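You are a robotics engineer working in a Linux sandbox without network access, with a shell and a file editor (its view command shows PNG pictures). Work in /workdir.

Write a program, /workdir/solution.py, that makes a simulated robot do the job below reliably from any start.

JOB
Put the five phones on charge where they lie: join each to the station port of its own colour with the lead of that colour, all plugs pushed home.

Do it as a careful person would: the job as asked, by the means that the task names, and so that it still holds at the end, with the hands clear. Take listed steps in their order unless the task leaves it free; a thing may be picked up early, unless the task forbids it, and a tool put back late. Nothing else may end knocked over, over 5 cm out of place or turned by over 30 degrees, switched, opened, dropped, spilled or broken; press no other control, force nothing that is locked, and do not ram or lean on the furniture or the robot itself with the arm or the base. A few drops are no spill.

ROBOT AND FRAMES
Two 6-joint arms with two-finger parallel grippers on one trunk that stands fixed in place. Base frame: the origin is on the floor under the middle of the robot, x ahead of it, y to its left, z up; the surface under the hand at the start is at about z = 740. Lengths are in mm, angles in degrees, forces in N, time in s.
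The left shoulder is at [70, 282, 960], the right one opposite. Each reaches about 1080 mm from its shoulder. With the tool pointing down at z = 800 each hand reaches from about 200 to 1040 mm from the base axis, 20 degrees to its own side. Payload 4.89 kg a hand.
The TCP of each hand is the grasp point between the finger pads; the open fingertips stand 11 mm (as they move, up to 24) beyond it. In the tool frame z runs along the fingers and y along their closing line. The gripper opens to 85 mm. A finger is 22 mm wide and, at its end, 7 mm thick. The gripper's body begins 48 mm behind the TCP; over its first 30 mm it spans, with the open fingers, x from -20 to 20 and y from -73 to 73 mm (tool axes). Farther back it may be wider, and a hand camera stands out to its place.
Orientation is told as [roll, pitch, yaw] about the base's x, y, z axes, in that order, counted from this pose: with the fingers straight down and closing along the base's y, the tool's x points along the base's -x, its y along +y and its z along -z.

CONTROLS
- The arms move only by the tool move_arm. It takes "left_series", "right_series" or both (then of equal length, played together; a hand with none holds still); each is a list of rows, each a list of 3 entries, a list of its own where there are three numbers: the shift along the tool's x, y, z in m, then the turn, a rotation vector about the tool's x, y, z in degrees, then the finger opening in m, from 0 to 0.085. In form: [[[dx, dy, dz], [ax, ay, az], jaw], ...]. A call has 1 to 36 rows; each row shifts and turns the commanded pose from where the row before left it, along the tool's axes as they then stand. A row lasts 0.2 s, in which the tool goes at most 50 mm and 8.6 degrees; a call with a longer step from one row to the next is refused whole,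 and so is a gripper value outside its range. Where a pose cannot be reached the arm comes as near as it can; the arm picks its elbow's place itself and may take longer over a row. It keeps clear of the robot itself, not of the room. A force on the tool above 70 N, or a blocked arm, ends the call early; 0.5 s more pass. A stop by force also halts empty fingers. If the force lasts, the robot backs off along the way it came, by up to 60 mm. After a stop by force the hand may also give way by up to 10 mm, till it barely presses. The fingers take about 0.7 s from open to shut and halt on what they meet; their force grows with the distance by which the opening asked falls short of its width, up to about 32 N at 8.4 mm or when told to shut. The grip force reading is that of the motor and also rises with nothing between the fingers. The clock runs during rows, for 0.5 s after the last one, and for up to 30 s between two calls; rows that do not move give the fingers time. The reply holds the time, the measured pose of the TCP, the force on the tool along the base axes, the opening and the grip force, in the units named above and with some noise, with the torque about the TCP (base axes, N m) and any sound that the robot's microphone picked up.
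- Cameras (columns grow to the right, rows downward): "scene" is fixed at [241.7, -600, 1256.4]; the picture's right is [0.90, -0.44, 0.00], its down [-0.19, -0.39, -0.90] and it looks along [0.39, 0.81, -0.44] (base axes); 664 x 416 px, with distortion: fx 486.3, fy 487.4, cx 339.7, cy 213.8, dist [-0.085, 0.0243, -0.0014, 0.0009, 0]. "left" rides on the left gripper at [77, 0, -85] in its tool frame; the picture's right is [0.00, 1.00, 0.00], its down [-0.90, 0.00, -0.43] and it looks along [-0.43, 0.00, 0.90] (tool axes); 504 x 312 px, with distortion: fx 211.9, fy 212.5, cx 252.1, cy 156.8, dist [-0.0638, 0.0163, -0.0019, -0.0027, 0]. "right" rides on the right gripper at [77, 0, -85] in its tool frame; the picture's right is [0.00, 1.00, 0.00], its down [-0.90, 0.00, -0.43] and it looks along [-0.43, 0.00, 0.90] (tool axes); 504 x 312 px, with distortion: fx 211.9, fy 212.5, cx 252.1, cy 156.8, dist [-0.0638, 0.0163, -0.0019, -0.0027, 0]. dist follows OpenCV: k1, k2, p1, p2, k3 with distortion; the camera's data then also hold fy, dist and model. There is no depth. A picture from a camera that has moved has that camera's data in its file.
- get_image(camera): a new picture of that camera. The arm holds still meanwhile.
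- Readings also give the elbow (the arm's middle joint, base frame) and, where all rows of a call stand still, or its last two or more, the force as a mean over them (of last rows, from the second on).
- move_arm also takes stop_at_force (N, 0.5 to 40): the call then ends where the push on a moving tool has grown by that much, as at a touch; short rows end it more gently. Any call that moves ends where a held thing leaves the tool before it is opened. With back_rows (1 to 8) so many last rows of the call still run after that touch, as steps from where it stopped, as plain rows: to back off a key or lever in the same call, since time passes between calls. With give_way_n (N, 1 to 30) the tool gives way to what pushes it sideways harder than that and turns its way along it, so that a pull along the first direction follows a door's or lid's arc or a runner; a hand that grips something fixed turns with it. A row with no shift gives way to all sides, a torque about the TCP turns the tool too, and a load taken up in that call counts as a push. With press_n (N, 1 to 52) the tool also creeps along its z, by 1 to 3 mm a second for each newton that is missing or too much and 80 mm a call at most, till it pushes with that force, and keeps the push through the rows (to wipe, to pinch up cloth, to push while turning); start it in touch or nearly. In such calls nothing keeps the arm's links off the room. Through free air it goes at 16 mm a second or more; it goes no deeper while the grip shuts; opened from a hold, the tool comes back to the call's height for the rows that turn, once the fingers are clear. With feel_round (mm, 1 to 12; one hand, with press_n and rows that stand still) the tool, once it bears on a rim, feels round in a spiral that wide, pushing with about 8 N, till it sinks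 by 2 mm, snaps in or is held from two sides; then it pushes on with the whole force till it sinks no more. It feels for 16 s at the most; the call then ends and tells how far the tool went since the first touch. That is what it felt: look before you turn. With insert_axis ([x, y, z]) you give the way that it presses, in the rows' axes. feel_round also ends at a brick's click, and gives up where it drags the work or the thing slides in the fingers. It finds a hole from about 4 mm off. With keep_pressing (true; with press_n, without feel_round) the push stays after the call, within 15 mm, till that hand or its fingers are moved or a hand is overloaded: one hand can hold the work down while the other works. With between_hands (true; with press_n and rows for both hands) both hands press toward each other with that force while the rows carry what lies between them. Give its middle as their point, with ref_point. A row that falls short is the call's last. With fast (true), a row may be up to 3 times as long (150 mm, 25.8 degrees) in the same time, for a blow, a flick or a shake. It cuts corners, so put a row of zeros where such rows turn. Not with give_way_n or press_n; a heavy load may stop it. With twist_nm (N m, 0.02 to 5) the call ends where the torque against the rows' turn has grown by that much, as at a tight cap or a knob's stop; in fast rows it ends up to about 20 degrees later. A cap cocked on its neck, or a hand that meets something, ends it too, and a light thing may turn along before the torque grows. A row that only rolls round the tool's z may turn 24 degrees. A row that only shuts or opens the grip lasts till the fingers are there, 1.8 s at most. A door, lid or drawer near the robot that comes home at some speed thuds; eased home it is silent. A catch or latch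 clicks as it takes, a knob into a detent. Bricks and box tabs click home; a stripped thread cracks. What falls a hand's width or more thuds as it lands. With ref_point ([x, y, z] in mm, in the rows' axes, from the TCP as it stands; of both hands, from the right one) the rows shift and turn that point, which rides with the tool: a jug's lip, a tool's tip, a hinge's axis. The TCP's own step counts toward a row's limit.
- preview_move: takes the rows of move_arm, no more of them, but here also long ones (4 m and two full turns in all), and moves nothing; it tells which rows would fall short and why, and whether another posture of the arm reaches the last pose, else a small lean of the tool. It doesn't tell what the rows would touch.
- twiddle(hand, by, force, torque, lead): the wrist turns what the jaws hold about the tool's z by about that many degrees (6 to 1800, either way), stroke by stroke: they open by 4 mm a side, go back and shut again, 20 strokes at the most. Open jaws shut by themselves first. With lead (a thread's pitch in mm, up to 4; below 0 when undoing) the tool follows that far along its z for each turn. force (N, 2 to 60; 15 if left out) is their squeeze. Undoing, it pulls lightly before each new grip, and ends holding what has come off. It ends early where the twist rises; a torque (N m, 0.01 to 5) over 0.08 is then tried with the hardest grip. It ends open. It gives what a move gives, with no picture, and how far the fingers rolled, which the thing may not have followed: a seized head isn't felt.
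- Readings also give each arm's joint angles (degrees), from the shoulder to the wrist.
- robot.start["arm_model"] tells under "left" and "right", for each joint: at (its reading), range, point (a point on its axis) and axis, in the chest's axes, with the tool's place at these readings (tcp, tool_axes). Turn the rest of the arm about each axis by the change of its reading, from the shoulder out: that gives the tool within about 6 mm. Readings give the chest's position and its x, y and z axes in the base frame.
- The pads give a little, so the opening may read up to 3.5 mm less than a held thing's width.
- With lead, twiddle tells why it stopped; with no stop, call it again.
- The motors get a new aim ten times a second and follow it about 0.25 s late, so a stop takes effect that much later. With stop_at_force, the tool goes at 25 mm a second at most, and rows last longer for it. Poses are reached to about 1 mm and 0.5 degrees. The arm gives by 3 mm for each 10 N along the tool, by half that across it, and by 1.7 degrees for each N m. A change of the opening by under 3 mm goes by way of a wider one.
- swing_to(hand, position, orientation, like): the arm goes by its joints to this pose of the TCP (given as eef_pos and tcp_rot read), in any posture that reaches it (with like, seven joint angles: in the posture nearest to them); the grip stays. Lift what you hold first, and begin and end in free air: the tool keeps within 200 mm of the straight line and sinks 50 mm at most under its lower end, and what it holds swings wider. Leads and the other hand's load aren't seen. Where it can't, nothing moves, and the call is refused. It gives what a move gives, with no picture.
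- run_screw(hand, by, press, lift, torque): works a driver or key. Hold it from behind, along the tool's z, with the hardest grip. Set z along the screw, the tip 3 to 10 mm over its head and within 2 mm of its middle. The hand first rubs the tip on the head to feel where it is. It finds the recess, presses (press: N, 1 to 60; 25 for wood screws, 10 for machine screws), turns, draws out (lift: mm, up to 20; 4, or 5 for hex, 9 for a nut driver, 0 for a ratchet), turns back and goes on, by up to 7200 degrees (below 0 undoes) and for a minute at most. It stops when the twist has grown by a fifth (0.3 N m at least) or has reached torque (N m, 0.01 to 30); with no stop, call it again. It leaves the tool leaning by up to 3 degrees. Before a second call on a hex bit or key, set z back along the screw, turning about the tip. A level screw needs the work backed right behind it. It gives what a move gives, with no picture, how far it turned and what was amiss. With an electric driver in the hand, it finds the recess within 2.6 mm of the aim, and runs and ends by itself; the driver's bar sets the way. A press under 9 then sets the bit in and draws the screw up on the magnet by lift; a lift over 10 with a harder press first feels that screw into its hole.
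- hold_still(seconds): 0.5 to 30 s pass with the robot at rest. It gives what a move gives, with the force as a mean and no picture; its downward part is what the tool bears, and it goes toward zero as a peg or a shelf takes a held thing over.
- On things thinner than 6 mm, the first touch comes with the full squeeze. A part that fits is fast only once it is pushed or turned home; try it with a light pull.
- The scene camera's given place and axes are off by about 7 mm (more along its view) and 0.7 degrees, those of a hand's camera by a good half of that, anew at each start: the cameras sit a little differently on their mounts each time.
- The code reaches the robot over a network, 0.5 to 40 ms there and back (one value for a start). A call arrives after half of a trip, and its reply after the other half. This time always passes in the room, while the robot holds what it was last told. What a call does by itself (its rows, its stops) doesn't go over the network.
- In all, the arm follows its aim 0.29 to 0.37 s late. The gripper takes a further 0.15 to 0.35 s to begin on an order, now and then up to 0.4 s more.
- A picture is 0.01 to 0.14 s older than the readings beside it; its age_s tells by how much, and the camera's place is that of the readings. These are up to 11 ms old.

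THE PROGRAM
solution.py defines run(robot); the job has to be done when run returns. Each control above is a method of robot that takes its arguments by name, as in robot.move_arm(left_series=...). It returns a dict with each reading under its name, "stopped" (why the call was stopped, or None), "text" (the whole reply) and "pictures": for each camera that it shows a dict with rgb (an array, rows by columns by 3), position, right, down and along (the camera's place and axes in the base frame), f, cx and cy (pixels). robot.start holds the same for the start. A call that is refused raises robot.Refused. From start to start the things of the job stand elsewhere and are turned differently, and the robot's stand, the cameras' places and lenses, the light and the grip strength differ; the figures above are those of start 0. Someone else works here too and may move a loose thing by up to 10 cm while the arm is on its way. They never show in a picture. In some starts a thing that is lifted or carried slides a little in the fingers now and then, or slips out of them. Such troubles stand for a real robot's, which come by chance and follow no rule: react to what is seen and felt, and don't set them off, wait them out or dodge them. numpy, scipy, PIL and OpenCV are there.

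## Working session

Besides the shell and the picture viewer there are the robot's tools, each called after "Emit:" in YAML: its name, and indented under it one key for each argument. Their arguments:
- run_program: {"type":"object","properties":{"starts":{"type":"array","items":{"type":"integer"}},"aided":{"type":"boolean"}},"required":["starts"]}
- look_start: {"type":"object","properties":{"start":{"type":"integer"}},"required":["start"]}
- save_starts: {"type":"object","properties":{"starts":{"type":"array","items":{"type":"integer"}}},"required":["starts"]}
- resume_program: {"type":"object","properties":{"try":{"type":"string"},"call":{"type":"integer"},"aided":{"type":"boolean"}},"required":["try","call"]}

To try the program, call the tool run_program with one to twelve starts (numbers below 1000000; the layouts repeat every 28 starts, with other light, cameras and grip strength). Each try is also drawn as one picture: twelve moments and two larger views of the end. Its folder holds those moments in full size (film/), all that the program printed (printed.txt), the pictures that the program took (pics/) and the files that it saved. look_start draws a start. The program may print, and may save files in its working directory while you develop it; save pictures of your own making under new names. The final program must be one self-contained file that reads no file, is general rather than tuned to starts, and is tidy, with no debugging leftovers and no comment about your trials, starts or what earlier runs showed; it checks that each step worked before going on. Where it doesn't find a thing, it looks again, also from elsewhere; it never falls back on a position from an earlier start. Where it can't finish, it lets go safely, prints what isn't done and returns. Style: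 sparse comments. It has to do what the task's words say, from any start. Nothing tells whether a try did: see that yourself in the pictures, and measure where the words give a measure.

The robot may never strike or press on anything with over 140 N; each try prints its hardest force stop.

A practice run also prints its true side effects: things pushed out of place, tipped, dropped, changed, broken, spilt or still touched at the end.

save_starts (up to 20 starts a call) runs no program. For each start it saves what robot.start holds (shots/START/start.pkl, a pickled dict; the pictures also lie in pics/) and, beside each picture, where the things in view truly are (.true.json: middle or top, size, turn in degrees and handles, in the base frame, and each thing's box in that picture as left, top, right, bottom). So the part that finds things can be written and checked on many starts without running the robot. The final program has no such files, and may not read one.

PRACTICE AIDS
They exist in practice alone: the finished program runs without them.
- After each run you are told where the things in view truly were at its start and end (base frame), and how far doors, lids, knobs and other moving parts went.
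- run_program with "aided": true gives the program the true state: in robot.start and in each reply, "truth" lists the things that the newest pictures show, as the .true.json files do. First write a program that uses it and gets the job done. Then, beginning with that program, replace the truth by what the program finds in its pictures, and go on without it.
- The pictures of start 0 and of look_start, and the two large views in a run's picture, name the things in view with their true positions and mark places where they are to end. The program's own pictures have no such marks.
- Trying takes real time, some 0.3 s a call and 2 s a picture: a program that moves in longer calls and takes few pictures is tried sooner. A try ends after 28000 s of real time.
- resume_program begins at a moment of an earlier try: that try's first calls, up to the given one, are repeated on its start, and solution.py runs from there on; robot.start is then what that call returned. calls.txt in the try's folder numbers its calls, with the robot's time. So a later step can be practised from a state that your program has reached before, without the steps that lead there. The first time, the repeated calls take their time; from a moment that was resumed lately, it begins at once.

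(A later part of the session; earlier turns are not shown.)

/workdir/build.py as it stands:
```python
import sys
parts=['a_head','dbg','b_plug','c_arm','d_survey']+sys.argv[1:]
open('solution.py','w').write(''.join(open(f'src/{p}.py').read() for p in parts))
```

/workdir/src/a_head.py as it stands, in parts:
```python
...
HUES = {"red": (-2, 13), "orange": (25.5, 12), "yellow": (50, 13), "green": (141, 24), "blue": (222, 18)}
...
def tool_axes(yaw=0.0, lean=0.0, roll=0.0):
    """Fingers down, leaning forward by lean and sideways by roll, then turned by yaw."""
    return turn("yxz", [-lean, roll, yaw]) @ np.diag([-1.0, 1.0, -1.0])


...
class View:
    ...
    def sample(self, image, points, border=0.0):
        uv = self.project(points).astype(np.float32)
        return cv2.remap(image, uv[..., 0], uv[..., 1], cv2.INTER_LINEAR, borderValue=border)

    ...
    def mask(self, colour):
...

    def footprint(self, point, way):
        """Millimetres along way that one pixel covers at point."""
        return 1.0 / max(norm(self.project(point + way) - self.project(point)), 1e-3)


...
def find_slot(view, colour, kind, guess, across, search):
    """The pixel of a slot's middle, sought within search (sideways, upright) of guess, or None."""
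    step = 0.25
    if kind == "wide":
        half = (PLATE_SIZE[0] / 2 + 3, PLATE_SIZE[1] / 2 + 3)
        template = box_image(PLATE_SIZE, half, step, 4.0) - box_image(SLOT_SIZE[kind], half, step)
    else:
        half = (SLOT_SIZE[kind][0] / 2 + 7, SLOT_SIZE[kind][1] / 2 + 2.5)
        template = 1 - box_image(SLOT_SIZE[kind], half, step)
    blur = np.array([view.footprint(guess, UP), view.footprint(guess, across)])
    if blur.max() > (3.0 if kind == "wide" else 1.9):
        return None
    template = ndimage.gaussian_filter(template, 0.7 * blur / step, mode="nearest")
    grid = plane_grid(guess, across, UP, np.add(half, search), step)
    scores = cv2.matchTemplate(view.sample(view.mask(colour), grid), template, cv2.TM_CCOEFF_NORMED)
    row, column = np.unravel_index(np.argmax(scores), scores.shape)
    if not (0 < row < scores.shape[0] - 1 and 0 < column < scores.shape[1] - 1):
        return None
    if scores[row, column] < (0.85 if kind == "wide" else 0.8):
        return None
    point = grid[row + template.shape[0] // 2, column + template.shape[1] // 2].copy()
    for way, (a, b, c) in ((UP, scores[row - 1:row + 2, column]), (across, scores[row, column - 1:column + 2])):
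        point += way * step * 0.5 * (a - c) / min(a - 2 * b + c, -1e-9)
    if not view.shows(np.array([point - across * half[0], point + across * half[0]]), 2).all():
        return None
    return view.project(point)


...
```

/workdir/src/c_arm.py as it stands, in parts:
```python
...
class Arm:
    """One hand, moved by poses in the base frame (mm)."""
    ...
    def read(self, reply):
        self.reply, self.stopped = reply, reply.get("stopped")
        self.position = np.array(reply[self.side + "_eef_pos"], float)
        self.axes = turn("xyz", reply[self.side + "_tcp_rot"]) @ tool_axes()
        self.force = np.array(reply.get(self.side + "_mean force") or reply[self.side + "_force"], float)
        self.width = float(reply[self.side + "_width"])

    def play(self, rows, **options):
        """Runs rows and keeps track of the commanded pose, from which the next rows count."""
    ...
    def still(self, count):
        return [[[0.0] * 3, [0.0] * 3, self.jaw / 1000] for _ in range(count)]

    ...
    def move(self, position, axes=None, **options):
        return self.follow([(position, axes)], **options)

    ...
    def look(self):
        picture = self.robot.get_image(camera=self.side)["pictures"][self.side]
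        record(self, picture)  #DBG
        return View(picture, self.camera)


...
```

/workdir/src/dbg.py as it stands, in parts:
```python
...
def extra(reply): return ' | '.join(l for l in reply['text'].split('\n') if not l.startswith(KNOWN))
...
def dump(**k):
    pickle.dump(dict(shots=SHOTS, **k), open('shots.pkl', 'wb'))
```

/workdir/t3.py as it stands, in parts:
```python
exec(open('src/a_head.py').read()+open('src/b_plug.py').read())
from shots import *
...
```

View /workdir/v/a.png

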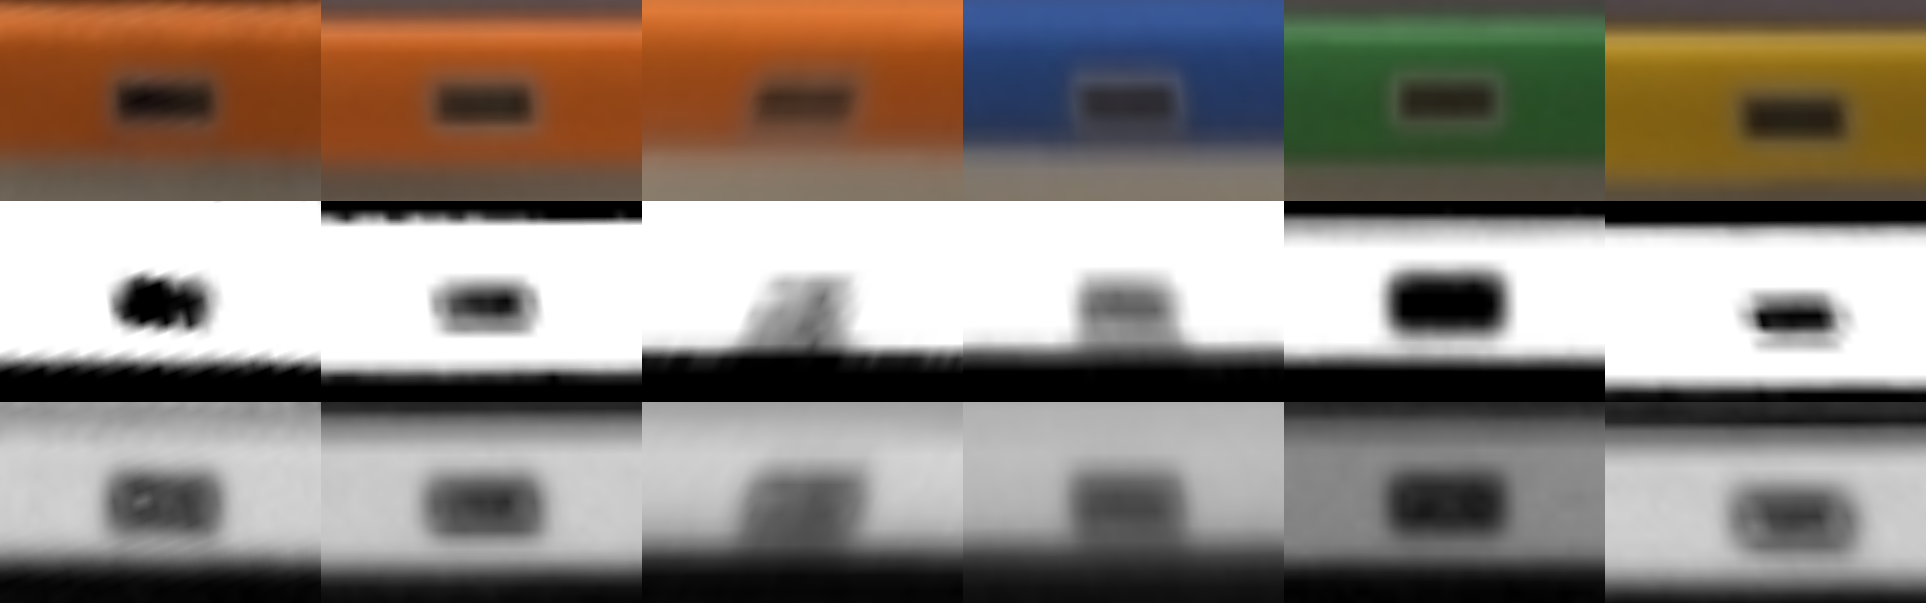

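```bash
cd /workdir; python3 - <<'E'
s=open('src/a_head.py').read()
s=s.replace('''    def footprint(self''','''    def chroma(self, colour):
        """How much of the colour each pixel holds; unlike the mask, it blends evenly across edges."""
        tint = cv2.cvtColor(np.float32([[[HUES[colour][0] % 360, 1, 1]]]), cv2.COLOR_HSV2RGB)[0, 0]
        return (self.rgb @ ((tint - tint.mean()) / self.camera.white)).astype(np.float32)

    def footprint(self''')
s=s.replace('cv2.matchTemplate(view.sample(view.mask(colour), grid), template, cv2.TM_CCOEFF_NORMED)','cv2.matchTemplate(view.sample(view.chroma(colour), grid), template, cv2.TM_CCOEFF_NORMED)')
open('src/a_head.py','w').write(s)
E
cat > src/x2.py <<'E'


def run(robot):
    arm = Arm(robot, 'right'); arm.jaw = 0
    arm.camera.white=np.ones(3)
    c=np.array([785.8,-79.97,793.2]); X=np.eye(3)[0]; A=tool_axes(0,10)
    for dy,dz in ((1,0),(1.6,0),(2.3,0),(-1.6,0),(-2.3,0),(0,1),(0,1.6),(0,2.3),(0,-1),(0,-1.6),(0,-2.3)):
        o=c+[0,dy,dz]
        arm.move(o-2*X,A,step=5,rest=1); a=arm.position-c
        arm.move(o+4*X,step=1.5,rest=2)
        print('TEST',dy,dz,a,arm.position-c,arm.force)
        arm.move(o-5*X,step=3)
    for dy,dz in ((2.5,0),(0,-2.5)):
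        o=c+[0,dy,dz]
        arm.move(o-1*X,A,step=5,rest=1); a=arm.position-c
        arm.play(arm.still(3),press_n=15,feel_round=4,insert_axis=(arm.axes.T@X).tolist())
        print('TEST feel',dy,dz,a,arm.position-c,arm.force,arm.stopped,extra(arm.reply))
        arm.play(arm.still(3))
        arm.move(arm.position-20*X,step=3)
    arm.move(c-1*X,A,step=5,rest=1)
    arm.play(arm.still(6),press_n=15,insert_axis=(arm.axes.T@X).tolist())
    print('TEST press',arm.position-c,arm.force,arm.stopped,extra(arm.reply))
    arm.play(arm.still(3))
    arm.look()
    dump()
E
python3 build.py x2
```

```text
(no output)
```

Emit:
resume_program:
  try: "006_start3"
  call: 29

```text
start 3: the program ran to its end; ended at 112 s after 45 calls; force stops 0; side effects: ch orange a is still touched; picture: runs/008_start3/film.png
truly, at the start (base frame, mm): red charging lead middle [686.0, 284.0, 742.0]; small red plug middle [753.0, 355.0, 744.0], turned -59.0 degrees; wide red plug middle [772.0, 306.0, 744.0], turned -59.0 degrees; green charging lead middle [675.0, 178.0, 742.0]; small green plug middle [757.0, 203.0, 744.0], turned -91.0 degrees; wide green plug middle [770.0, 172.0, 744.0], turned -83.0 degrees; yellow charging lead middle [692.0, 75.0, 742.0]; small yellow plug middle [786.0, 86.0, 744.0], turned -100.0 degrees; wide yellow plug middle [776.0, 33.0, 744.0], turned -100.0 degrees; orange charging lead middle [637.0, -55.0, 742.0]; small orange plug middle [723.0, -16.0, 744.0], turned -82.0 degrees; wide orange plug middle [730.0, -69.0, 744.0], turned -82.0 degrees; blue charging lead middle [674.0, -183.0, 742.0]; small blue plug middle [760.0, -147.0, 744.0], turned -84.0 degrees; wide blue plug middle [766.0, -201.0, 744.0], turned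 -84.0 degrees; red cased phone middle [888.0, 354.0, 809.0], turned -90.0 degrees
truly, at the end (base frame, mm): red charging lead middle [686.0, 284.0, 742.0]; small red plug middle [753.0, 355.0, 744.0], turned -59.0 degrees; wide red plug middle [772.0, 306.0, 744.0], turned -59.0 degrees; green charging lead middle [675.0, 178.0, 742.0]; small green plug middle [757.0, 203.0, 744.0], turned -91.0 degrees; wide green plug middle [770.0, 172.0, 744.0], turned -83.0 degrees; yellow charging lead middle [692.0, 75.0, 742.0]; small yellow plug middle [786.0, 86.0, 744.0], turned -100.0 degrees; wide yellow plug middle [776.0, 33.0, 744.0], turned -100.0 degrees; orange charging lead middle [693.0, -73.0, 750.0]; small orange plug middle [743.0, 1.0, 744.0], turned -59.0 degrees; wide orange plug middle [805.0, -80.0, 772.0], turned -90.0 degrees; blue charging lead middle [674.0, -183.0, 742.0]; small blue plug middle [760.0, -147.0, 744.0], turned -84.0 degrees; wide blue plug middle [766.0, -201.0, 744.0], turned -84.0 degrees; blue cased phone middle [887.0, -18.0, 809.0], turned -90.0 degrees
9.7] [0.0, -9.9, 0.0] F[0.1 0.1 0. ] w16.6 t78.9  
  r 6 rows  -> [786.5 -79.5 790. ] [0.0, -9.3, 0.0] F[-12.35  -0.88   1.18] w16.6 t80.8  
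TEST 0 -2.3 [-0.8  -0.53 -3.5 ] [ 0.7   0.47 -3.2 ] [-12.35  -0.88   1.18]
  r 3 rows  -> [781.  -80.4 791.1] [0.0, -10.0, 0.0] F[-1.   0.7 -0.3] w16.6 t82.0  
  r 3 rows  -> [784.9 -77.3 793.5] [0.0, -9.9, 0.0] F[-1.2  0.2 -0.1] w16.6 t83.3  
  r 3 rows {'press_n': 15, 'feel_round': 4, 'insert_axis': [-0.9851093261547739, 0.0, 0.17192910027940955]} -> [795.8 -79.9 796.6] [0.0, -6.4, -0.3] F[-7.89 -0.71  0.8 ] w16.6 t90.2 stopped in row 3 (right hand): it sank and bears again, or is held from two the right tool went since the first touch: [9.8, -2.7, 3.0] | heard: snap
TEST feel 2.5 0 [-0.9   2.67  0.3 ] [10.    0.07  3.4 ] [-7.89 -0.71  0.8 ] stopped in row 3 (right hand): it sank and bears again, or is held from two sides; the commanded pose is now the measured one the right tool went since the first touch: [9.8, -2.7, 3.0] | heard: snap
  r 3 rows  -> [795.8 -79.9 796.6] [0.0, -6.4, -0.3] F[-0.65  0.11 -0.02] w16.6 t91.4  
  r 7 rows  -> [776.8 -80.4 796.1] [0.0, -6.4, -0.3] F[ 0.  -0.1 -0.1] w16.6 t93.5  heard: pop
  r 4 rows  -> [785.8 -80.2 789.9] [0.0, -9.9, 0.2] F[-2.9  0.5 -1. ] w16.6 t94.9  
  r 3 rows {'press_n': 15, 'feel_round': 4, 'insert_axis': [-0.9851033245316452, -0.003490651415223732, 0.17192805282849488]} -> [795.1 -80.3 795.2] [0.4, -8.4, -0.5] F[-7.61 -0.58  0.58] w16.6 t103.8 stopped in row 3 (right hand): it sank and bears again, or is held from two the right tool went since the first touch: [9.1, 0.0, 5.2] | heard: snap
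TEST feel 0 -2.5 [ 0.   -0.23 -3.3 ] [ 9.3  -0.33  2.  ] [-7.61 -0.58  0.58] stopped in row 3 (right hand): it sank and bears again, or is held from two sides; the commanded pose is now the measured one the right tool went since the first touch: [9.1, 0.0, 5.2] | heard: snap
  r 3 rows  -> [795.1 -80.2 795.2] [0.3, -8.5, -0.5] F[-2.2  -0.24  0.81] w16.6 t105.1  
  r 7 rows  -> [776.5 -79.9 795.2] [0.3, -8.4, -0.5] F[-0.4  0.5 -0.9] w16.6 t107.1  heard: pop
  r 3 rows  -> [785.2 -79.4 792.8] [-0.1, -9.9, 0.1] F[ 0.2 -0.1  0.2] w16.6 t108.4  
  r 6 rows {'press_n': 15, 'insert_axis': [-0.9851078257478488, -0.0014452534290076337, 0.171931622725057]} -> [792.3 -79.8 793.8] [-0.2, -9.6, 0.1] F[-7.98 -1.49  2.28] w16.6 t110.2  
TEST press [6.5  0.17 0.6 ] [-7.98 -1.49  2.28] None 
  r 3 rows  -> [792.4 -79.8 793.8] [-0.2, -9.6, 0.1] F[-8.21 -1.41  2.33] w16.6 t111.5  
  shot 0 right
```

```bash
cd /workdir; grep TEST runs/008_start3/printed.txt | head -11
```

```text
TEST 1 0 [-1.9   0.57  0.5 ] [2.7  0.07 0.3 ] [-5.96 -2.04  0.75]
TEST 1.6 0 [-2.4   1.47  0.3 ] [ 0.2   1.77 -0.6 ] [-11.54  -0.9    1.68]
TEST 2.3 0 [-1.6   2.77  0.4 ] [0.   3.07 0.2 ] [-11.38   0.69   1.77]
TEST -1.6 0 [-1.9  -2.43  0.3 ] [ 2.1  -1.23  0.2 ] [-7.55  1.2   2.05]
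TEST -2.3 0 [-2.5  -3.03  0.3 ] [ 0.4  -2.23 -0.8 ] [-11.4   -0.42   0.78]
TEST 0 1 [-1.2  -0.63  1.  ] [ 2.9  -0.43  0.8 ] [-6.32 -0.53  1.05]
TEST 0 1.6 [-1.9  -0.23  1.4 ] [ 3.2  -0.83  1.  ] [-6.15  1.15  0.65]
TEST 0 2.3 [-1.7  -0.23  1.6 ] [3.1  0.17 2.  ] [-6.1  -1.08  1.51]
TEST 0 -1 [-2.    0.27 -1.  ] [ 0.6   0.37 -2.  ] [-11.88   0.89   0.63]
TEST 0 -1.6 [-1.7  -0.93 -1.8 ] [ 0.6  -0.13 -2.6 ] [-12.84  -0.92   1.61]
TEST 0 -2.3 [-0.8  -0.53 -3.5 ] [ 0.7   0.47 -3.2 ] [-12.35  -0.88   1.18]
```

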